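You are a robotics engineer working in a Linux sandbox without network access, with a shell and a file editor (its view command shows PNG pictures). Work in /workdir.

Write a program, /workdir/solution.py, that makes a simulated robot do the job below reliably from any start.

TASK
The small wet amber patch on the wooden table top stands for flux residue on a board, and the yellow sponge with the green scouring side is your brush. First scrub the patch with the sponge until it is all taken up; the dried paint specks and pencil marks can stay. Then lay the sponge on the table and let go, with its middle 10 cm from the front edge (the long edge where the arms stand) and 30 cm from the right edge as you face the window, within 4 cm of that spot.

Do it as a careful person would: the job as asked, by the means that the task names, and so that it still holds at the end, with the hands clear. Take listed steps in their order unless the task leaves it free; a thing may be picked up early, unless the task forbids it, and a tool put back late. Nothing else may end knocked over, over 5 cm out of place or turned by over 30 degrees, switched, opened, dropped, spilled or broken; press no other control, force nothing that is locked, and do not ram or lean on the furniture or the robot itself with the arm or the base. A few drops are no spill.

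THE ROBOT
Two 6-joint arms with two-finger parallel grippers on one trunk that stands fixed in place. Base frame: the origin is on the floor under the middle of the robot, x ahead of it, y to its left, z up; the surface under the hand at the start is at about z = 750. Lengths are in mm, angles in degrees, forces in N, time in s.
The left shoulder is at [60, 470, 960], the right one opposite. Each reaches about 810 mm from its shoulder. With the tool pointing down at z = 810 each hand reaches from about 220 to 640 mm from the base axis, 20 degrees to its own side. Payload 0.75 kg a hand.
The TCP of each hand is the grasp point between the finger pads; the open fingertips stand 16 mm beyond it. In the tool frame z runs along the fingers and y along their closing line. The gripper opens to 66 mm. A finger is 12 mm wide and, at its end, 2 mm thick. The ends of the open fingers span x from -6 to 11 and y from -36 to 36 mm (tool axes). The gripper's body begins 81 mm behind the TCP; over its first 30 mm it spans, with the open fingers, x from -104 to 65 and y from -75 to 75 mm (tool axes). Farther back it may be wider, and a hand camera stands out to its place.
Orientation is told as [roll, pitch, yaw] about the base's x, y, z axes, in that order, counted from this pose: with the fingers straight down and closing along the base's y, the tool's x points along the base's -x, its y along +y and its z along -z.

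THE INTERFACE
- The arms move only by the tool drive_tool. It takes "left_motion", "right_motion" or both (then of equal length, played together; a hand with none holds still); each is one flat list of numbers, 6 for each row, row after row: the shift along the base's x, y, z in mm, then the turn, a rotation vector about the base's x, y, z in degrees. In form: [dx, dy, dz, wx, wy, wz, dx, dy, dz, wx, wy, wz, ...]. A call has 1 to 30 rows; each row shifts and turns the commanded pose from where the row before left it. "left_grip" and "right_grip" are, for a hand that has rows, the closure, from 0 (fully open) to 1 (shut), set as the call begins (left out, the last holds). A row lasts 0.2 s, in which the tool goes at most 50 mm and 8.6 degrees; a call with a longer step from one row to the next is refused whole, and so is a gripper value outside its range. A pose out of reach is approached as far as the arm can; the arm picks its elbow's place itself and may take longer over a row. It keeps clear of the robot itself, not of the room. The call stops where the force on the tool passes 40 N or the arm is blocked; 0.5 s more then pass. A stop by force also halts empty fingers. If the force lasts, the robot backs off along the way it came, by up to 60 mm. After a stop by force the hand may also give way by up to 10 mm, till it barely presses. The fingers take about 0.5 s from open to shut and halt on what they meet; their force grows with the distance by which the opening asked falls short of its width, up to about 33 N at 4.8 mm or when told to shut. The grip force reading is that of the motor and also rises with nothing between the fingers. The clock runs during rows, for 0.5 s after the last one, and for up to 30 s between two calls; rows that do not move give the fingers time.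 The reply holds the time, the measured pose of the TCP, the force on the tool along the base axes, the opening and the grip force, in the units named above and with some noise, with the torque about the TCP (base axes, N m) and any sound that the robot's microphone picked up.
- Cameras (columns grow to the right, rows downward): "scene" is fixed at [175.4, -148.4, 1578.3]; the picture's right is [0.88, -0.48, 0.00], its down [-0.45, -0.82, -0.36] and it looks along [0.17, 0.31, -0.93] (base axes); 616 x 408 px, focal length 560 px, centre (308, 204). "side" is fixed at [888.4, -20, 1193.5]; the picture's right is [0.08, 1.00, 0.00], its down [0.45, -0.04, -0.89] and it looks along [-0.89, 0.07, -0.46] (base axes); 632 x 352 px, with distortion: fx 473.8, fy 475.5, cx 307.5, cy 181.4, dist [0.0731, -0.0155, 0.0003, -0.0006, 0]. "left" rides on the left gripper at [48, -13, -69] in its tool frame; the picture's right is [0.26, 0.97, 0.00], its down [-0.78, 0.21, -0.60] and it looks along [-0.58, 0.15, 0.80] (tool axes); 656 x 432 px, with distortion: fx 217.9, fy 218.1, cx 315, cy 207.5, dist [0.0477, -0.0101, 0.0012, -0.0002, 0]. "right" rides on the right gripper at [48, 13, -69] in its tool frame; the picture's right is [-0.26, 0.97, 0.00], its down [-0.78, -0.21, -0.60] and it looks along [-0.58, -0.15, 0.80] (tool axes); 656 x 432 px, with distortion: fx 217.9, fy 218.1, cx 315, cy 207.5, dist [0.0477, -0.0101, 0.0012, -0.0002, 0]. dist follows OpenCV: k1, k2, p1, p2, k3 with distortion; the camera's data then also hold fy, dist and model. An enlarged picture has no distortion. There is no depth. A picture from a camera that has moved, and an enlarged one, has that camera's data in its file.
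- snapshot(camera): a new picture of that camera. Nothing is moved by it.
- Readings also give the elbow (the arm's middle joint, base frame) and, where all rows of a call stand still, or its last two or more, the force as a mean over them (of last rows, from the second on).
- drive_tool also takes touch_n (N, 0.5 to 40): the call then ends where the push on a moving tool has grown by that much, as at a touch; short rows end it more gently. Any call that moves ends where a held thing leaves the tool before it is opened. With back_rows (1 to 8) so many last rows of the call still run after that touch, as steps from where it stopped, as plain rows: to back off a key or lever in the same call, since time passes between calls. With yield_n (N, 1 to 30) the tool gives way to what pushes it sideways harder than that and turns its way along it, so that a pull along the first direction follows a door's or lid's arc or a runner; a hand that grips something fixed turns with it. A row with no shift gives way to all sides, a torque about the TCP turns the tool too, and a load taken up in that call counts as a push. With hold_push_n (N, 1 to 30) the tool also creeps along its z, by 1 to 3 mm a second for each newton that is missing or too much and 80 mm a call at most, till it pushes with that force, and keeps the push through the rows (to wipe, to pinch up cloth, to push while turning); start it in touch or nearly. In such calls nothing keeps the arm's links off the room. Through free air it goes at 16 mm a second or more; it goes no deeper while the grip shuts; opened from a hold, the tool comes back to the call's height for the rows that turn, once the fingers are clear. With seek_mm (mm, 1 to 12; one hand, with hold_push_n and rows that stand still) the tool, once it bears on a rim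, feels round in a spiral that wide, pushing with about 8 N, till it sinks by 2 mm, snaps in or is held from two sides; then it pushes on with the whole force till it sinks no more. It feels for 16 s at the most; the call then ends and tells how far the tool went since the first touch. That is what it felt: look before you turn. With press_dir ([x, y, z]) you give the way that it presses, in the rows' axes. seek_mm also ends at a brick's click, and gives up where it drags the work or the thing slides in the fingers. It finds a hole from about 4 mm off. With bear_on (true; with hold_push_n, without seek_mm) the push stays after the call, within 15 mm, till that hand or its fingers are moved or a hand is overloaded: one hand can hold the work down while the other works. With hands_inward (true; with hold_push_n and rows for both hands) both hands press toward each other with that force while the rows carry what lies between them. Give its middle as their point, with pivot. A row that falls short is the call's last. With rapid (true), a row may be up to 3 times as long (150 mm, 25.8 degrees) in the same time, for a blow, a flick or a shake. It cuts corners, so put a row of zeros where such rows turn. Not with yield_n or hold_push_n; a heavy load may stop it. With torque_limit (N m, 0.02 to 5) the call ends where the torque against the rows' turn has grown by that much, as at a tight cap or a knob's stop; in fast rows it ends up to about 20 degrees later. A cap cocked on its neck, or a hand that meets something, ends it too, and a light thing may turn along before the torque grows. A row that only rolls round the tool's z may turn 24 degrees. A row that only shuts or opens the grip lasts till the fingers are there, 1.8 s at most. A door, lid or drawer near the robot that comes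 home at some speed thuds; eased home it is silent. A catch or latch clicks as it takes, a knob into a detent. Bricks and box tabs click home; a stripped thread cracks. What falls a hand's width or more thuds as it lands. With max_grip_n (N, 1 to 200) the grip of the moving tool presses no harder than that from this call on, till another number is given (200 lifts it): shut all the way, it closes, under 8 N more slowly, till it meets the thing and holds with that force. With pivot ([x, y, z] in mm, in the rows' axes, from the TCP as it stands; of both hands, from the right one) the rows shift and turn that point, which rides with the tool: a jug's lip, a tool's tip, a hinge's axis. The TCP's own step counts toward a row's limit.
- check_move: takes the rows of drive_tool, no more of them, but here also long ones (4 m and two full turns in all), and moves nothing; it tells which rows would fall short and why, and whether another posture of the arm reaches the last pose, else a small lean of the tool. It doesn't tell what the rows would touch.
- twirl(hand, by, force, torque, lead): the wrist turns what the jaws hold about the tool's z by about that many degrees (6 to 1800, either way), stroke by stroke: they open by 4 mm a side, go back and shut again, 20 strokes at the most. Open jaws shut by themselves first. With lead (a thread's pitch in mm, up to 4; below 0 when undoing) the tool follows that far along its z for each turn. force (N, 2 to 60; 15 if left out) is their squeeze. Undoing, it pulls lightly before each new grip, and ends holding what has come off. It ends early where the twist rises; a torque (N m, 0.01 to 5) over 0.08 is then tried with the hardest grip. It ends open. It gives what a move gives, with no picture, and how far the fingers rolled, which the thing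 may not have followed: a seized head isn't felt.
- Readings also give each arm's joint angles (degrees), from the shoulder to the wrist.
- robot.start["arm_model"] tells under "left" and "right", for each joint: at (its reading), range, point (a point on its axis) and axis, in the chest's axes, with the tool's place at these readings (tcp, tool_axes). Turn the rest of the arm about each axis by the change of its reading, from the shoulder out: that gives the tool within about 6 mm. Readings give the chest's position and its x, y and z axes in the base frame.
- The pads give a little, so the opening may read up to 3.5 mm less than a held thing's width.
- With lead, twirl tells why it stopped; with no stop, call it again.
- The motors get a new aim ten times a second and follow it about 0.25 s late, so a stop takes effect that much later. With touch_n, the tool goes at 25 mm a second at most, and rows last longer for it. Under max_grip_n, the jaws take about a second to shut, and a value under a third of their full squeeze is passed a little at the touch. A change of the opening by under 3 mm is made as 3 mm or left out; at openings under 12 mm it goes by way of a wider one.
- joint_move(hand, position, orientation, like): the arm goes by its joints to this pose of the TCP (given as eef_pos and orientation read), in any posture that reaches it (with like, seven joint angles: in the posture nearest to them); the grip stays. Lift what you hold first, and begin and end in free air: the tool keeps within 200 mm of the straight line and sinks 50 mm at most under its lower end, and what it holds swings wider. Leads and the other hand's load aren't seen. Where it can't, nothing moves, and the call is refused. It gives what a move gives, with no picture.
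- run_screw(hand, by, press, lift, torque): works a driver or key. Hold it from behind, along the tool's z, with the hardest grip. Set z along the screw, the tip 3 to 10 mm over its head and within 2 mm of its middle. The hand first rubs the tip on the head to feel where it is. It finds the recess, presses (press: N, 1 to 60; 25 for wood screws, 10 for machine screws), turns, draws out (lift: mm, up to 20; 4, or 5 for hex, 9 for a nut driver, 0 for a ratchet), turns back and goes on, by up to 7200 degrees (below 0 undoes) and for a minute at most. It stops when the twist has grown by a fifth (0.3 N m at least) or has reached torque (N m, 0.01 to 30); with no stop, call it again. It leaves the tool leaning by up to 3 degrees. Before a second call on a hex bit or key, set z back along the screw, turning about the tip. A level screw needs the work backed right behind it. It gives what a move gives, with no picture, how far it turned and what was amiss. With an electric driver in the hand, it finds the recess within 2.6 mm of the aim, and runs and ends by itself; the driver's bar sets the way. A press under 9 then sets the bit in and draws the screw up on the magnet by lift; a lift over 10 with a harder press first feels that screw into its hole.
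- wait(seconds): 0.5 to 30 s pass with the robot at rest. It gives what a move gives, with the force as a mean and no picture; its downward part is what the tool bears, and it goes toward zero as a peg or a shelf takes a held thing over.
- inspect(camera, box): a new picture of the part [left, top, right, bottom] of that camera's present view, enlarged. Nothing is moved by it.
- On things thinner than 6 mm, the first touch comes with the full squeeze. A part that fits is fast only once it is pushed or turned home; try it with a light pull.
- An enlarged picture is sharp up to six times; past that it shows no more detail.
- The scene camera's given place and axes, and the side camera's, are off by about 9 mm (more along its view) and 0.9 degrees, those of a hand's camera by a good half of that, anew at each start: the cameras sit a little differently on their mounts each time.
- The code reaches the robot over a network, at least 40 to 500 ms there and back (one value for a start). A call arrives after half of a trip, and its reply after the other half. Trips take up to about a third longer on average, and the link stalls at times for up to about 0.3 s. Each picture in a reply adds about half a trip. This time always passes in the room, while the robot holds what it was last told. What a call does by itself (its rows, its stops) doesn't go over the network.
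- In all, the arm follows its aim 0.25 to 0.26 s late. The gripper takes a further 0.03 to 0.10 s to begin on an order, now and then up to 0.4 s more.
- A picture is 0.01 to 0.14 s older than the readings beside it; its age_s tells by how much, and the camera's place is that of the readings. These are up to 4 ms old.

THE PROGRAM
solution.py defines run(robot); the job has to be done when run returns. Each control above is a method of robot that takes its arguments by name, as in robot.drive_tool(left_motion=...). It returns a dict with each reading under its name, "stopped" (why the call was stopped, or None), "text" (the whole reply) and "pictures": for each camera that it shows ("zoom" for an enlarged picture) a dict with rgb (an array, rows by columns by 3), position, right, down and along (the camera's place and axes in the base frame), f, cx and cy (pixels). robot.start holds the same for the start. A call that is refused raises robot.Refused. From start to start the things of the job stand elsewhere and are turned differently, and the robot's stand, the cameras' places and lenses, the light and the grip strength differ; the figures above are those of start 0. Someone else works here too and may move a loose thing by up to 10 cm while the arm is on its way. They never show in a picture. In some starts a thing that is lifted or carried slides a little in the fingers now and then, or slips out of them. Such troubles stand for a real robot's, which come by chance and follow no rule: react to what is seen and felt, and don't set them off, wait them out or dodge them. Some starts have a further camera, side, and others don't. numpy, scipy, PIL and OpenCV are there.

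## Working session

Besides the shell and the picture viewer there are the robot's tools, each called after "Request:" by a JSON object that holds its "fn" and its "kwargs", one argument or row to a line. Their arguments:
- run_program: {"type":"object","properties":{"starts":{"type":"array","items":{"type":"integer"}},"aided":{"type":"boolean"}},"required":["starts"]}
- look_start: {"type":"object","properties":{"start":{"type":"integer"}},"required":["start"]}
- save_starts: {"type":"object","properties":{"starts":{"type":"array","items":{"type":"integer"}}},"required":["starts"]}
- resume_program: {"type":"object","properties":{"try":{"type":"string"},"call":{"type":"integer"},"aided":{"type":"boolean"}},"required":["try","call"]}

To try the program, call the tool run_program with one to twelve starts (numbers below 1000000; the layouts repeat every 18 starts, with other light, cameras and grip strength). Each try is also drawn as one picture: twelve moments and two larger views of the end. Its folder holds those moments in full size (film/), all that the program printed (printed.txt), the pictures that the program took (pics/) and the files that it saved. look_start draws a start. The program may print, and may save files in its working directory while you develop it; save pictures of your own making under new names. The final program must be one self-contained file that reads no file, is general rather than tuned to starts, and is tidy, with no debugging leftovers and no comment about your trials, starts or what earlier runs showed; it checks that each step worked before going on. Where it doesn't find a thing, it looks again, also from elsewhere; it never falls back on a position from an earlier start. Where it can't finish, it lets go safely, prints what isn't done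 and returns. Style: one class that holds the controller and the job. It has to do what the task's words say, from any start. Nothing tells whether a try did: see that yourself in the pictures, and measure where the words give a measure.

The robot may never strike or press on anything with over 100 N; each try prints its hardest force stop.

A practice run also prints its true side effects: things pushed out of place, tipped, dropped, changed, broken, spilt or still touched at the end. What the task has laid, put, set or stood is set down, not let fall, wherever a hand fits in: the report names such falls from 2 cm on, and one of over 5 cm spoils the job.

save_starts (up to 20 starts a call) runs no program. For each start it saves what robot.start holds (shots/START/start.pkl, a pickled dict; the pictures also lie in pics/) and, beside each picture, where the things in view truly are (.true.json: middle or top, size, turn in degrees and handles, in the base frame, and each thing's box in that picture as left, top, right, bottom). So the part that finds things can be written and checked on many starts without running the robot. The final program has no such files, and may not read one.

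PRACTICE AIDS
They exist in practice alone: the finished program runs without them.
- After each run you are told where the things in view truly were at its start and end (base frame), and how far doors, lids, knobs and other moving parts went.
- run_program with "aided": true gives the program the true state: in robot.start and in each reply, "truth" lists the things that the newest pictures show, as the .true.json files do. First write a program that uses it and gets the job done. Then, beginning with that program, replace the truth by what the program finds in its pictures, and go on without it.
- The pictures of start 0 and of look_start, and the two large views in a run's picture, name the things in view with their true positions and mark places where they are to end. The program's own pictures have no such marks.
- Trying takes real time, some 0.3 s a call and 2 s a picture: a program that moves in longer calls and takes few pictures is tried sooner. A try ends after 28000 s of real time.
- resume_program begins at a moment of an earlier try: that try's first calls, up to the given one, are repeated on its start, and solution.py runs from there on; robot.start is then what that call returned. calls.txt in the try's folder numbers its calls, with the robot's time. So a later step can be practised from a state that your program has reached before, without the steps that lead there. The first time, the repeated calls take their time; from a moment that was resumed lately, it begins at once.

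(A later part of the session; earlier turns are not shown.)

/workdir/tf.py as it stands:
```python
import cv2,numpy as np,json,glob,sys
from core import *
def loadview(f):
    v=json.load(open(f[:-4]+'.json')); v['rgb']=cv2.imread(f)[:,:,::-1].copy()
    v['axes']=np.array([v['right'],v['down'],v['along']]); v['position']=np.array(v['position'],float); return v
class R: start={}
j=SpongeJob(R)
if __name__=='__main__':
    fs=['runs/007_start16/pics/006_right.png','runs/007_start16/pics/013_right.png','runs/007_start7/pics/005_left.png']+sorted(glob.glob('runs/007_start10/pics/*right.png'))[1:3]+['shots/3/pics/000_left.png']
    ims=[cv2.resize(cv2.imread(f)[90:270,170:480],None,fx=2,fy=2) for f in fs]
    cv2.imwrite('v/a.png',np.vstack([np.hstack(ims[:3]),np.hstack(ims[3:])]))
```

Request:
{"fn": "run_program", "kwargs": {
  "starts": [123456,123457,123458,123459,123460,123461,123462,123463,123464]
}}

```text
start 123456: the program ran to its end; ended at 416 s after 219 calls; force stops 0; side effects: none; picture: runs/033_start123456/film.png
truly, at the start (base frame, mm): sponge middle [385.0, -200.0, 766.0]; painting table top [600.0, 300.0, 750.0], turned -90.0 degrees; shape worksheet middle [575.0, -200.0, 750.0], its own corners [[465.0, -55.0, 750.0], [475.0, -352.0, 750.0], [685.0, -345.0, 750.0], [675.0, -48.0, 750.0]], 100% lying open; fine brush middle [552.0, 65.0, 759.0], turned 0.0 degrees; thick brush middle [551.0, 43.0, 761.0], turned 0.0 degrees; round brush middle [552.0, 87.0, 760.0], turned 0.0 degrees; brush rest middle [595.0, 65.0, 758.0], turned -90.0 degrees; jar cap middle [519.0, 324.0, 783.0], turned -55.0 degrees; paint jar middle [519.0, 324.0, 768.0], turned -55.0 degrees; jar cap middle [572.0, 306.0, 783.0], turned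 147.0 degrees; paint jar middle [572.0, 306.0, 768.0], turned 147.0 degrees; letter worksheet middle [587.0, 309.0, 750.0], its own corners [[482.0, 457.0, 750.0], [482.0, 160.0, 750.0], [692.0, 160.0, 750.0], [692.0, 457.0, 750.0]], 100% lying open
truly, at the end (base frame, mm): 
The sponge clings to the fingers; setting it down again.
The sponge clings to the fingers; setting it down again.
The sponge lies 102 mm from the front edge and 318 mm from the right edge.
Done: the patch is gone and the sponge is on its spot.

start 123457: the program ran to its end; ended at 280 s after 181 calls; force stops 0; side effects: none; picture: runs/033_start123457/film.png
truly, at the start (base frame, mm): sponge middle [399.0, -119.0, 766.0]; painting table top [650.0, 300.0, 750.0], turned -90.0 degrees; shape worksheet middle [625.0, -200.0, 750.0], its own corners [[515.0, -55.0, 750.0], [525.0, -352.0, 750.0], [735.0, -345.0, 750.0], [725.0, -48.0, 750.0]], 100% lying open; fine brush middle [602.0, 65.0, 759.0], turned 0.0 degrees; round brush middle [602.0, 87.0, 760.0], turned 0.0 degrees; thick brush middle [601.0, 43.0, 761.0], turned 0.0 degrees; jar cap middle [569.0, 324.0, 783.0], turned -55.0 degrees; brush rest middle [645.0, 65.0, 758.0], turned -90.0 degrees; paint jar middle [569.0, 324.0, 768.0], turned -55.0 degrees; jar cap middle [622.0, 306.0, 783.0], turned 147.0 degrees; paint jar middle [622.0, 306.0, 768.0], turned 147.0 degrees
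truly, at the end (base frame, mm): 
The sponge lies 86 mm from the front edge and 305 mm from the right edge.
Done: the patch is gone and the sponge is on its spot.

start 123458: the program ran to its end; ended at 366 s after 227 calls; force stops 0; side effects: none; picture: runs/033_start123458/film.png
truly, at the start (base frame, mm): sponge middle [404.0, -118.0, 766.0]; painting table top [600.0, 350.0, 750.0], turned -90.0 degrees; fine brush middle [551.0, 115.0, 759.0], turned 0.0 degrees; round brush middle [551.0, 137.0, 760.0], turned 0.0 degrees; shape worksheet middle [575.0, -150.0, 750.0], its own corners [[465.0, -5.0, 750.0], [475.0, -302.0, 750.0], [685.0, -295.0, 750.0], [675.0, 2.0, 750.0]], 100% lying open; thick brush middle [551.0, 93.0, 761.0], turned 0.0 degrees; brush rest middle [595.0, 115.0, 758.0], turned -90.0 degrees; jar cap middle [519.0, 374.0, 783.0], turned -55.0 degrees; jar cap middle [572.0, 356.0, 783.0], turned 148.0 degrees; paint jar middle [519.0, 374.0, 768.0], turned -55.0 degrees; paint jar middle [572.0, 356.0, 768.0], turned 148.0 degrees; letter worksheet middle [587.0, 359.0, 750.0], its own corners [[482.0, 507.0, 750.0], [482.0, 210.0, 750.0], [692.0, 210.0, 750.0], [692.0, 507.0, 750.0]], 100% lying open; paint jar middle [537.0, 434.0, 768.0], turned -90.0 degrees; paint jar middle [570.0, 435.0, 768.0], turned -90.0 degrees; rinsing glass middle [750.0, 135.0, 796.0], turned -90.0 degrees; mixing dish middle [775.0, -90.0, 765.0], turned -90.0 degrees
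truly, at the end (base frame, mm): 
The sponge clings to the fingers; setting it down again.
The sponge clings to the fingers; setting it down again.
The sponge clings to the fingers; setting it down again.
The sponge lies 94 mm from the front edge and 302 mm from the right edge.
Done: the patch is gone and the sponge is on its spot.

start 123459: the program ran to its end; ended at 394 s after 199 calls; force stops 0; side effects: none; picture: runs/033_start123459/film.png
truly, at the start (base frame, mm): sponge middle [318.0, -38.0, 766.0]; fine brush middle [552.0, 115.0, 759.0], turned 0.0 degrees; round brush middle [552.0, 137.0, 760.0], turned 0.0 degrees; thick brush middle [551.0, 93.0, 761.0], turned 0.0 degrees; brush rest middle [595.0, 115.0, 758.0], turned -90.0 degrees; paint jar middle [519.0, 374.0, 768.0], turned -55.0 degrees; shape worksheet middle [575.0, -150.0, 750.0], its own corners [[465.0, -5.0, 750.0], [475.0, -302.0, 750.0], [685.0, -295.0, 750.0], [675.0, 2.0, 750.0]], 100% lying open; letter worksheet middle [587.0, 359.0, 750.0], its own corners [[482.0, 507.0, 750.0], [482.0, 210.0, 750.0], [692.0, 210.0, 750.0], [692.0, 507.0, 750.0]], 100% lying open; rinsing glass middle [750.0, 135.0, 796.0], turned -90.0 degrees; paint jar middle [604.0, 435.0, 768.0], turned -90.0 degrees; mixing dish middle [775.0, 15.0, 765.0], turned -90.0 degrees
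truly, at the end (base frame, mm): sponge middle [288.0, -73.0, 766.0]; painting table top [600.0, 350.0, 750.0], turned -90.0 degrees; jar cap middle [519.0, 374.0, 783.0], turned -55.0 degrees; paint jar middle [519.0, 374.0, 768.0], turned -55.0 degrees; jar cap middle [572.0, 356.0, 783.0], turned 147.0 degrees; paint jar middle [572.0, 356.0, 768.0], turned 147.0 degrees; letter worksheet middle [587.0, 359.0, 750.0], its own corners [[482.0, 507.0, 750.0], [482.0, 210.0, 750.0], [692.0, 210.0, 750.0], [692.0, 507.0, 750.0]], 100% lying open; shape worksheet middle [575.0, -150.0, 750.0], its own corners [[465.0, -5.0, 750.0], [475.0, -302.0, 750.0], [685.0, -295.0, 750.0], [675.0, 2.0, 750.0]], 100% lying open
The sponge clings to the fingers; setting it down again.
The sponge lies 97 mm from the front edge and 297 mm from the right edge.
Done: the patch is gone and the sponge is on its spot.

start 123460: the program ran to its end; ended at 368 s after 202 calls; force stops 0; side effects: none; picture: runs/033_start123460/film.png
truly, at the start (base frame, mm): sponge middle [336.0, -112.0, 766.0]; fine brush middle [501.0, 165.0, 759.0], turned 0.0 degrees; thick brush middle [501.0, 143.0, 761.0], turned 0.0 degrees; round brush middle [501.0, 187.0, 760.0], turned 0.0 degrees; brush rest middle [545.0, 165.0, 758.0], turned -90.0 degrees; shape worksheet middle [525.0, -100.0, 750.0], its own corners [[415.0, 45.0, 750.0], [425.0, -252.0, 750.0], [635.0, -245.0, 750.0], [625.0, 52.0, 750.0]], 100% lying open; jar cap middle [469.0, 424.0, 783.0], turned -55.0 degrees; paint jar middle [469.0, 424.0, 768.0], turned -55.0 degrees; letter worksheet middle [537.0, 409.0, 750.0], its own corners [[432.0, 557.0, 750.0], [432.0, 260.0, 750.0], [642.0, 260.0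, 750.0], [642.0, 557.0, 750.0]], 100% lying open; rinsing glass middle [700.0, 185.0, 796.0], turned -90.0 degrees
truly, at the end (base frame, mm): sponge middle [239.0, -22.0, 766.0]; painting table top [550.0, 400.0, 750.0], turned -90.0 degrees; jar cap middle [469.0, 424.0, 783.0], turned -55.0 degrees; paint jar middle [469.0, 424.0, 768.0], turned -55.0 degrees; jar cap middle [522.0, 406.0, 783.0], turned 148.0 degrees; paint jar middle [522.0, 406.0, 768.0], turned 148.0 degrees; letter worksheet middle [537.0, 409.0, 750.0], its own corners [[432.0, 557.0, 750.0], [432.0, 260.0, 750.0], [642.0, 260.0, 750.0], [642.0, 557.0, 750.0]], 100% lying open; round brush middle [501.0, 187.0, 760.0], turned 0.0 degrees; fine brush middle [501.0, 165.0, 759.0], turned 0.0 degrees; thick brush middle [501.0, 143.0, 761.0], turned 0.0 degrees; brush rest middle [545.0, 165.0, 758.0], turned -90.0 degrees
The sponge clings to the fingers; setting it down again.
The sponge has slipped; taking it up anew.
The sponge lies 96 mm from the front edge and 297 mm from the right edge.
Done: the patch is gone and the sponge is on its spot.

start 123461: the program ran to its end; ended at 280 s after 177 calls; force stops 0; side effects: none; picture: runs/033_start123461/film.png
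truly, at the start (base frame, mm): sponge middle [351.0, -185.0, 766.0]; painting table top [600.0, 350.0, 750.0], turned -90.0 degrees; fine brush middle [552.0, 115.0, 759.0], turned 0.0 degrees; thick brush middle [551.0, 93.0, 761.0], turned 0.0 degrees; round brush middle [552.0, 137.0, 760.0], turned 0.0 degrees; brush rest middle [595.0, 115.0, 758.0], turned -90.0 degrees; jar cap middle [519.0, 374.0, 783.0], turned -55.0 degrees; jar cap middle [572.0, 356.0, 783.0], turned 147.0 degrees; shape worksheet middle [575.0, -150.0, 750.0], its own corners [[465.0, -5.0, 750.0], [475.0, -302.0, 750.0], [685.0, -295.0, 750.0], [675.0, 2.0, 750.0]], 100% lying open; paint jar middle [519.0, 374.0, 768.0], turned -55.0 degrees; paint jar middle [572.0, 356.0, 768.0], turned 147.0 degrees; letter worksheet middle [587.0, 359.0, 750.0], its own corners [[482.0, 507.0, 750.0], [482.0, 210.0, 750.0], [692.0, 210.0, 750.0], [692.0, 507.0, 750.0]], 100% lying open; rinsing glass middle [750.0, 135.0, 796.0], turned -90.0 degrees; paint jar middle [537.0, 434.0, 768.0], turned -90.0 degrees; paint jar middle [571.0, 435.0, 768.0], turned -90.0 degrees; mixing dish middle [775.0, 15.0, 765.0], turned -90.0 degrees
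truly, at the end (base frame, mm): 
The sponge lies 99 mm from the front edge and 305 mm from the right edge.
Done: the patch is gone and the sponge is on its spot.

start 123462: the program ran to its end; ended at 451 s after 291 calls; force stops 0; side effects: none; picture: runs/033_start123462/film.png
truly, at the start (base frame, mm): sponge middle [383.0, -31.0, 766.0]; painting table top [650.0, 400.0, 750.0], turned -90.0 degrees; round brush middle [601.0, 187.0, 760.0], turned 0.0 degrees; fine brush middle [601.0, 165.0, 759.0], turned 0.0 degrees; thick brush middle [601.0, 143.0, 761.0], turned 0.0 degrees; jar cap middle [569.0, 424.0, 783.0], turned -55.0 degrees; paint jar middle [569.0, 424.0, 768.0], turned -55.0 degrees; brush rest middle [645.0, 165.0, 758.0], turned -90.0 degrees; jar cap middle [622.0, 406.0, 783.0], turned 148.0 degrees; paint jar middle [622.0, 406.0, 768.0], turned 148.0 degrees; shape worksheet middle [625.0, -100.0, 750.0], its own corners [[515.0, 45.0, 750.0], [525.0, -252.0, 750.0], [735.0, -245.0, 750.0], [725.0, 52.0, 750.0]], 100% lying open; letter worksheet middle [637.0, 409.0, 750.0], its own corners [[532.0, 557.0, 750.0], [532.0, 260.0, 750.0], [742.0, 260.0, 750.0], [742.0, 557.0, 750.0]], 100% lying open; paint jar middle [587.0, 484.0, 768.0], turned -90.0 degrees; paint jar middle [620.0, 485.0, 768.0], turned -90.0 degrees; paint jar middle [653.0, 486.0, 768.0], turned -90.0 degrees
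truly, at the end (base frame, mm): 
The sponge clings to the fingers; setting it down again.
The sponge clings to the fingers; setting it down again.
The sponge clings to the fingers; setting it down again.
The sponge lies 103 mm from the front edge and 303 mm from the right edge.
Done: the patch is gone and the sponge is on its spot.

start 123463: the program ran to its end; ended at 421 s after 279 calls; force stops 0; side effects: none; picture: runs/033_start123463/film.png
truly, at the start (base frame, mm): sponge middle [365.0, -96.0, 766.0]; painting table top [650.0, 400.0, 750.0], turned -90.0 degrees; shape worksheet middle [625.0, -100.0, 750.0], its own corners [[515.0, 45.0, 750.0], [525.0, -252.0, 750.0], [735.0, -245.0, 750.0], [725.0, 52.0, 750.0]], 100% lying open; round brush middle [602.0, 187.0, 760.0], turned 0.0 degrees; fine brush middle [602.0, 165.0, 759.0], turned 0.0 degrees; thick brush middle [602.0, 143.0, 761.0], turned 0.0 degrees; jar cap middle [569.0, 424.0, 783.0], turned -55.0 degrees; brush rest middle [645.0, 165.0, 758.0], turned -90.0 degrees; paint jar middle [569.0, 424.0, 768.0], turned -55.0 degrees; jar cap middle [622.0, 406.0, 783.0], turned 147.0 degrees; paint jar middle [622.0, 406.0, 768.0], turned 147.0 degrees; letter worksheet middle [637.0, 409.0, 750.0], its own corners [[532.0, 557.0, 750.0], [532.0, 260.0, 750.0], [742.0, 260.0, 750.0], [742.0, 557.0, 750.0]], 100% lying open
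truly, at the end (base frame, mm): sponge middle [343.0, -24.0, 766.0]; letter worksheet middle [637.0, 409.0, 750.0], its own corners [[532.0, 557.0, 750.0], [532.0, 260.0, 750.0], [742.0, 260.0, 750.0], [742.0, 557.0, 750.0]], 100% lying open
The sponge clings to the fingers; setting it down again.
The sponge clings to the fingers; setting it down again.
The sponge lies 101 mm from the front edge and 294 mm from the right edge.
Done: the patch is gone and the sponge is on its spot.

start 123464: the program ran to its end; ended at 292 s after 200 calls; force stops 0; side effects: none; picture: runs/033_start123464/film.png
truly, at the start (base frame, mm): sponge middle [349.0, -73.0, 766.0]; painting table top [650.0, 350.0, 750.0], turned -90.0 degrees; shape worksheet middle [625.0, -150.0, 750.0], its own corners [[515.0, -5.0, 750.0], [525.0, -302.0, 750.0], [735.0, -295.0, 750.0], [725.0, 2.0, 750.0]], 100% lying open; fine brush middle [602.0, 115.0, 759.0], turned 0.0 degrees; thick brush middle [601.0, 93.0, 761.0], turned 0.0 degrees; round brush middle [602.0, 137.0, 760.0], turned 0.0 degrees
truly, at the end (base frame, mm): sponge middle [355.0, -59.0, 766.0]; jar cap middle [569.0, 374.0, 783.0], turned -55.0 degrees; paint jar middle [569.0, 374.0, 768.0], turned -55.0 degrees; paint jar middle [587.0, 434.0, 768.0], turned -90.0 degrees; letter worksheet middle [637.0, 359.0, 750.0], its own corners [[532.0, 507.0, 750.0], [532.0, 210.0, 750.0], [742.0, 210.0, 750.0], [742.0, 507.0, 750.0]], 100% lying open
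The sponge lies 103 mm from the front edge and 295 mm from the right edge.
Done: the patch is gone and the sponge is on its spot.
```

```bash
cd /workdir && diff <(grep -v '#DEV$' core.py) solution.py && echo "solution = final build" && python3 verify.py runs/033_start*
```

```text
solution = final build
123456 layout 12 goal [ 290 -120] end [ 297. -109.] miss 13 
123457 layout 13 goal [ 340 -120] end [ 325. -118.] miss 15 
123458 layout 14 goal [290 -70] end [290. -69.] miss 1 
123459 layout 15 goal [290 -70] end [287. -72.] miss 4 
123460 layout 16 goal [240 -20] end [239. -24.] miss 4 
123461 layout 17 goal [290 -70] end [297. -66.] miss 8 
123462 layout 0 goal [340 -20] end [344. -24.] miss 5 
123463 layout 1 goal [340 -20] end [343. -24.] miss 6 
123464 layout 2 goal [340 -70] end [355. -59.] miss 19 
```

View /workdir/v/a.png

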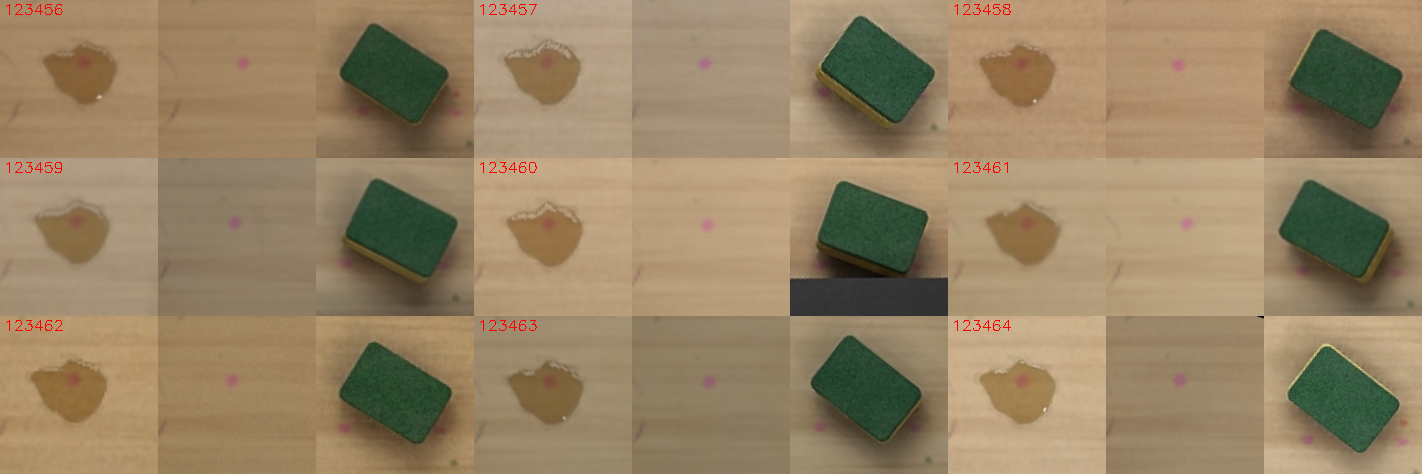

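Request:
{"fn": "run_program", "kwargs": {
  "starts": [123465,123466,123467,123468,123469,123470,123471,123472,123473]
}}

```text
start 123465: the program ran to its end; ended at 274 s after 175 calls; force stops 0; side effects: none; picture: runs/034_start123465/film.png
truly, at the start (base frame, mm): sponge middle [426.0, -70.0, 766.0]; painting table top [650.0, 350.0, 750.0], turned -90.0 degrees; round brush middle [601.0, 137.0, 760.0], turned 0.0 degrees; fine brush middle [601.0, 115.0, 759.0], turned 0.0 degrees; thick brush middle [601.0, 93.0, 761.0], turned 0.0 degrees; brush rest middle [645.0, 115.0, 758.0], turned -90.0 degrees; shape worksheet middle [625.0, -150.0, 750.0], its own corners [[515.0, -5.0, 750.0], [525.0, -302.0, 750.0], [735.0, -295.0, 750.0], [725.0, 2.0, 750.0]], 100% lying open; jar cap middle [622.0, 356.0, 783.0], turned 148.0 degrees; paint jar middle [622.0, 356.0, 768.0], turned 148.0 degrees; letter worksheet middle [637.0, 359.0, 750.0], its own corners [[532.0, 507.0, 750.0], [532.0, 210.0, 750.0], [742.0, 210.0, 750.0], [742.0, 507.0, 750.0]], 100% lying open; paint jar middle [587.0, 434.0, 768.0], turned -90.0 degrees
truly, at the end (base frame, mm): sponge middle [341.0, -66.0, 766.0]; letter worksheet middle [637.0, 359.0, 750.0], its own corners [[532.0, 507.0, 750.0], [532.0, 210.0, 750.0], [742.0, 210.0, 750.0], [742.0, 507.0, 750.0]], 100% lying open
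The sponge lies 100 mm from the front edge and 303 mm from the right edge.
Done: the patch is gone and the sponge is on its spot.

start 123466: the program ran to its end; ended at 438 s after 273 calls; force stops 0; side effects: none; picture: runs/034_start123466/film.png
truly, at the start (base frame, mm): sponge middle [409.0, -106.0, 766.0]; painting table top [650.0, 350.0, 750.0], turned -90.0 degrees; shape worksheet middle [625.0, -150.0, 750.0], its own corners [[515.0, -5.0, 750.0], [525.0, -302.0, 750.0], [735.0, -295.0, 750.0], [725.0, 2.0, 750.0]], 100% lying open; fine brush middle [602.0, 115.0, 759.0], turned 0.0 degrees; round brush middle [602.0, 137.0, 760.0], turned 0.0 degrees; thick brush middle [601.0, 93.0, 761.0], turned 0.0 degrees; brush rest middle [645.0, 115.0, 758.0], turned -90.0 degrees; jar cap middle [569.0, 374.0, 783.0], turned -55.0 degrees; paint jar middle [569.0, 374.0, 768.0], turned -55.0 degrees; jar cap middle [622.0, 356.0, 783.0], turned 147.0 degrees; paint jar middle [622.0, 356.0, 768.0], turned 147.0 degrees
truly, at the end (base frame, mm): sponge middle [338.0, -63.0, 766.0]; painting table top [650.0, 350.0, 750.0], turned -90.0 degrees; jar cap middle [569.0, 374.0, 783.0], turned -55.0 degrees; paint jar middle [569.0, 374.0, 768.0], turned -55.0 degrees; jar cap middle [622.0, 356.0, 783.0], turned 147.0 degrees; paint jar middle [622.0, 356.0, 768.0], turned 147.0 degrees; letter worksheet middle [637.0, 359.0, 750.0], its own corners [[532.0, 507.0, 750.0], [532.0, 210.0, 750.0], [742.0, 210.0, 750.0], [742.0, 507.0, 750.0]], 100% lying open
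The sponge clings to the fingers; setting it down again.
The sponge clings to the fingers; setting it down again.
The sponge clings to the fingers; setting it down again.
The sponge lies 98 mm from the front edge and 311 mm from the right edge.
Done: the patch is gone and the sponge is on its spot.

start 123467: the program ran to its end; ended at 194 s after 127 calls; force stops 0; side effects: none; picture: runs/034_start123467/film.png
truly, at the start (base frame, mm): sponge middle [353.0, -151.0, 766.0]; fine brush middle [551.0, 165.0, 759.0], turned 0.0 degrees; round brush middle [551.0, 187.0, 760.0], turned 0.0 degrees; thick brush middle [551.0, 143.0, 761.0], turned 0.0 degrees; shape worksheet middle [575.0, -100.0, 750.0], its own corners [[465.0, 45.0, 750.0], [475.0, -252.0, 750.0], [685.0, -245.0, 750.0], [675.0, 52.0, 750.0]], 100% lying open; brush rest middle [595.0, 165.0, 758.0], turned -90.0 degrees; jar cap middle [519.0, 424.0, 783.0], turned -55.0 degrees; jar cap middle [572.0, 406.0, 783.0], turned 148.0 degrees; paint jar middle [519.0, 424.0, 768.0], turned -55.0 degrees; paint jar middle [572.0, 406.0, 768.0], turned 148.0 degrees; letter worksheet middle [587.0, 409.0, 750.0], its own corners [[482.0, 557.0, 750.0], [482.0, 260.0, 750.0], [692.0, 260.0, 750.0], [692.0, 557.0, 750.0]], 100% lying open; paint jar middle [537.0, 484.0, 768.0], turned -90.0 degrees; rinsing glass middle [750.0, 185.0, 796.0], turned -90.0 degrees; mixing dish middle [775.0, -40.0, 765.0], turned -90.0 degrees
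truly, at the end (base frame, mm): sponge middle [310.0, -10.0, 766.0]; jar cap middle [519.0, 424.0, 783.0], turned -55.0 degrees; jar cap middle [572.0, 406.0, 783.0], turned 148.0 degrees; paint jar middle [572.0, 406.0, 768.0], turned 148.0 degrees; letter worksheet middle [587.0, 409.0, 750.0], its own corners [[482.0, 557.0, 750.0], [482.0, 260.0, 750.0], [692.0, 260.0, 750.0], [692.0, 557.0, 750.0]], 100% lying open; round brush middle [551.0, 187.0, 760.0], turned 0.0 degrees; fine brush middle [551.0, 165.0, 759.0], turned 0.0 degrees
The sponge lies 116 mm from the front edge and 308 mm from the right edge.
Done: the patch is gone and the sponge is on its spot.

start 123468: the program ran to its end; ended at 292 s after 194 calls; force stops 0; side effects: none; picture: runs/034_start123468/film.png
truly, at the start (base frame, mm): sponge middle [265.0, -157.0, 766.0]; painting table top [600.0, 300.0, 750.0], turned -90.0 degrees; shape worksheet middle [575.0, -200.0, 750.0], its own corners [[465.0, -55.0, 750.0], [475.0, -352.0, 750.0], [685.0, -345.0, 750.0], [675.0, -48.0, 750.0]], 100% lying open; fine brush middle [551.0, 65.0, 759.0], turned 0.0 degrees; thick brush middle [551.0, 43.0, 761.0], turned 0.0 degrees; round brush middle [551.0, 87.0, 760.0], turned 0.0 degrees; brush rest middle [595.0, 65.0, 758.0], turned -90.0 degrees
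truly, at the end (base frame, mm): 
The sponge lies 108 mm from the front edge and 302 mm from the right edge.
Done: the patch is gone and the sponge is on its spot.

start 123469: the program ran to its end; ended at 254 s after 165 calls; force stops 0; side effects: none; picture: runs/034_start123469/film.png
truly, at the start (base frame, mm): sponge middle [230.0, 21.0, 766.0]; painting table top [550.0, 400.0, 750.0], turned -90.0 degrees; round brush middle [502.0, 187.0, 760.0], turned 0.0 degrees; fine brush middle [502.0, 165.0, 759.0], turned 0.0 degrees; thick brush middle [502.0, 143.0, 761.0], turned 0.0 degrees; jar cap middle [469.0, 424.0, 783.0], turned -55.0 degrees; brush rest middle [545.0, 165.0, 758.0], turned -90.0 degrees; jar cap middle [522.0, 406.0, 783.0], turned 147.0 degrees; paint jar middle [469.0, 424.0, 768.0], turned -55.0 degrees; paint jar middle [522.0, 406.0, 768.0], turned 147.0 degrees; letter worksheet middle [537.0, 409.0, 750.0], its own corners [[432.0, 557.0, 750.0], [432.0, 260.0, 750.0], [642.0, 260.0, 750.0], [642.0, 557.0, 750.0]], 100% lying open; shape worksheet middle [525.0, -100.0, 750.0], its own corners [[415.0, 45.0, 750.0], [425.0, -252.0, 750.0], [635.0, -245.0, 750.0], [625.0, 52.0, 750.0]], 100% lying open; paint jar middle [487.0, 484.0, 768.0], turned -90.0 degrees; paint jar middle [521.0, 485.0, 768.0], turned -90.0 degrees; paint jar middle [554.0, 486.0, 768.0], turned -90.0 degrees; rinsing glass middle [700.0, 185.0, 796.0], turned -90.0 degrees
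truly, at the end (base frame, mm): 
The sponge lies 99 mm from the front edge and 302 mm from the right edge.
Done: the patch is gone and the sponge is on its spot.

start 123470: the program ran to its end; ended at 359 s after 208 calls; force stops 0; side effects: none; picture: runs/034_start123470/film.png
truly, at the start (base frame, mm): sponge middle [284.0, -4.0, 766.0]; painting table top [600.0, 400.0, 750.0], turned -90.0 degrees; jar cap middle [519.0, 424.0, 783.0], turned -55.0 degrees; round brush middle [551.0, 187.0, 760.0], turned 0.0 degrees; jar cap middle [572.0, 406.0, 783.0], turned 148.0 degrees; fine brush middle [551.0, 165.0, 759.0], turned 0.0 degrees; paint jar middle [519.0, 424.0, 768.0], turned -55.0 degrees; thick brush middle [551.0, 143.0, 761.0], turned 0.0 degrees; paint jar middle [572.0, 406.0, 768.0], turned 148.0 degrees; brush rest middle [595.0, 165.0, 758.0], turned -90.0 degrees; letter worksheet middle [587.0, 409.0, 750.0], its own corners [[482.0, 557.0, 750.0], [482.0, 260.0, 750.0], [692.0, 260.0, 750.0], [692.0, 557.0, 750.0]], 100% lying open; paint jar middle [537.0, 484.0, 768.0], turned -90.0 degrees; paint jar middle [570.0, 485.0, 768.0], turned -90.0 degrees; paint jar middle [603.0, 486.0, 768.0], turned -90.0 degrees; rinsing glass middle [750.0, 185.0, 796.0], turned -90.0 degrees; jar cap middle [563.0, 594.0, 756.0], turned 30.0 degrees
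truly, at the end (base frame, mm): 
The sponge clings to the fingers; setting it down again.
The sponge clings to the fingers; setting it down again.
The sponge clings to the fingers; setting it down again.
The sponge lies 103 mm from the front edge and 314 mm from the right edge.
Done: the patch is gone and the sponge is on its spot.

start 123471: the program ran to its end; ended at 300 s after 181 calls; force stops 0; side effects: none; picture: runs/034_start123471/film.png
truly, at the start (base frame, mm): sponge middle [371.0, -16.0, 766.0]; painting table top [650.0, 350.0, 750.0], turned -90.0 degrees; jar cap middle [569.0, 374.0, 783.0], turned -55.0 degrees; round brush middle [601.0, 137.0, 760.0], turned 0.0 degrees; fine brush middle [601.0, 115.0, 759.0], turned 0.0 degrees; paint jar middle [569.0, 374.0, 768.0], turned -55.0 degrees; shape worksheet middle [625.0, -150.0, 750.0], its own corners [[515.0, -5.0, 750.0], [525.0, -302.0, 750.0], [735.0, -295.0, 750.0], [725.0, 2.0, 750.0]], 100% lying open; thick brush middle [601.0, 93.0, 761.0], turned 0.0 degrees; jar cap middle [622.0, 356.0, 783.0], turned 148.0 degrees; paint jar middle [622.0, 356.0, 768.0], turned 148.0 degrees; brush rest middle [645.0, 115.0, 758.0], turned -90.0 degrees; paint jar middle [587.0, 434.0, 768.0], turned -90.0 degrees; letter worksheet middle [637.0, 359.0, 750.0], its own corners [[532.0, 507.0, 750.0], [532.0, 210.0, 750.0], [742.0, 210.0, 750.0], [742.0, 507.0, 750.0]], 100% lying open; paint jar middle [620.0, 435.0, 768.0], turned -90.0 degrees
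truly, at the end (base frame, mm): sponge middle [339.0, -67.0, 766.0]; jar cap middle [569.0, 374.0, 783.0], turned -55.0 degrees; paint jar middle [569.0, 374.0, 768.0], turned -55.0 degrees; letter worksheet middle [637.0, 359.0, 750.0], its own corners [[532.0, 507.0, 750.0], [532.0, 210.0, 750.0], [742.0, 210.0, 750.0], [742.0, 507.0, 750.0]], 100% lying open
The sponge lies 102 mm from the front edge and 301 mm from the right edge.
Done: the patch is gone and the sponge is on its spot.

start 123472: the program ran to its end; ended at 303 s after 187 calls; force stops 0; side effects: none; picture: runs/034_start123472/film.png
truly, at the start (base frame, mm): sponge middle [410.0, -230.0, 766.0]; painting table top [650.0, 300.0, 750.0], turned -90.0 degrees; round brush middle [601.0, 87.0, 760.0], turned 0.0 degrees; fine brush middle [601.0, 65.0, 759.0], turned 0.0 degrees; thick brush middle [601.0, 43.0, 761.0], turned 0.0 degrees; brush rest middle [645.0, 65.0, 758.0], turned -90.0 degrees; shape worksheet middle [625.0, -200.0, 750.0], its own corners [[515.0, -55.0, 750.0], [525.0, -352.0, 750.0], [735.0, -345.0, 750.0], [725.0, -48.0, 750.0]], 100% lying open; jar cap middle [622.0, 306.0, 783.0], turned 148.0 degrees; paint jar middle [622.0, 306.0, 768.0], turned 148.0 degrees; letter worksheet middle [637.0, 309.0, 750.0], its own corners [[532.0, 457.0, 750.0], [532.0, 160.0, 750.0], [742.0, 160.0, 750.0], [742.0, 457.0, 750.0]], 100% lying open; paint jar middle [587.0, 384.0, 768.0], turned -90.0 degrees; rinsing glass middle [800.0, 85.0, 796.0], turned -90.0 degrees; paint jar middle [689.0, 387.0, 768.0], turned -90.0 degrees
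truly, at the end (base frame, mm): 
The sponge lies 100 mm from the front edge and 303 mm from the right edge.
Done: the patch is gone and the sponge is on its spot.

start 123473: the program ran to its end; ended at 496 s after 383 calls; force stops 0; side effects: none; picture: runs/034_start123473/film.png
truly, at the start (base frame, mm): sponge middle [330.0, -100.0, 766.0]; painting table top [600.0, 350.0, 750.0], turned -90.0 degrees; shape worksheet middle [575.0, -150.0, 750.0], its own corners [[465.0, -5.0, 750.0], [475.0, -302.0, 750.0], [685.0, -295.0, 750.0], [675.0, 2.0, 750.0]], 100% lying open; fine brush middle [551.0, 115.0, 759.0], turned 0.0 degrees; round brush middle [551.0, 137.0, 760.0], turned 0.0 degrees; thick brush middle [551.0, 93.0, 761.0], turned 0.0 degrees; brush rest middle [595.0, 115.0, 758.0], turned -90.0 degrees; jar cap middle [572.0, 356.0, 783.0], turned 148.0 degrees; paint jar middle [572.0, 356.0, 768.0], turned 148.0 degrees; letter worksheet middle [587.0, 359.0, 750.0], its own corners [[482.0, 507.0, 750.0], [482.0, 210.0, 750.0], [692.0, 210.0, 750.0], [692.0, 507.0, 750.0]], 100% lying open; mixing dish middle [775.0, -90.0, 765.0], turned -90.0 degrees
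truly, at the end (base frame, mm): sponge middle [280.0, -74.0, 766.0]; jar cap middle [519.0, 374.0, 783.0], turned -55.0 degrees; paint jar middle [519.0, 374.0, 768.0], turned -55.0 degrees; letter worksheet middle [587.0, 359.0, 750.0], its own corners [[482.0, 507.0, 750.0], [482.0, 210.0, 750.0], [692.0, 210.0, 750.0], [692.0, 507.0, 750.0]], 100% lying open
The sponge clings to the fingers; setting it down again.
The sponge clings to the fingers; setting it down again.
The sponge lies 93 mm from the front edge and 298 mm from the right edge.
Done: the patch is gone and the sponge is on its spot.
```

```bash
cd /workdir && python3 verify.py runs/034_start* && grep -c clings runs/03[34]_start*/printed.txt | awk -F: '{s+=$2; n+=($2>0)} END {print "clings",s,"in",n,"tries"}'; grep -l -E "slipped|stands on|left;|Not done|could not" runs/03[34]_start*/printed.txt; for d in runs/034_start123473; do cmp $d/solution.py solution.py && echo same file; done
```

```text
123465 layout 3 goal [340 -70] end [342. -67.] miss 4 
123466 layout 4 goal [340 -70] end [341. -64.] miss 6 
123467 layout 5 goal [290 -20] end [311.  -8.] miss 24 
123468 layout 6 goal [ 290 -120] end [ 304. -115.] miss 14 
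123469 layout 7 goal [240 -20] end [248. -17.] miss 8 
123470 layout 8 goal [290 -20] end [288.  -6.] miss 14 
123471 layout 9 goal [340 -70] end [337. -68.] miss 3 
123472 layout 10 goal [ 340 -120] end [ 340. -117.] miss 3 
123473 layout 11 goal [290 -70] end [281. -75.] miss 11 
clings 20 in 9 tries
runs/033_start123460/printed.txt
same file
```

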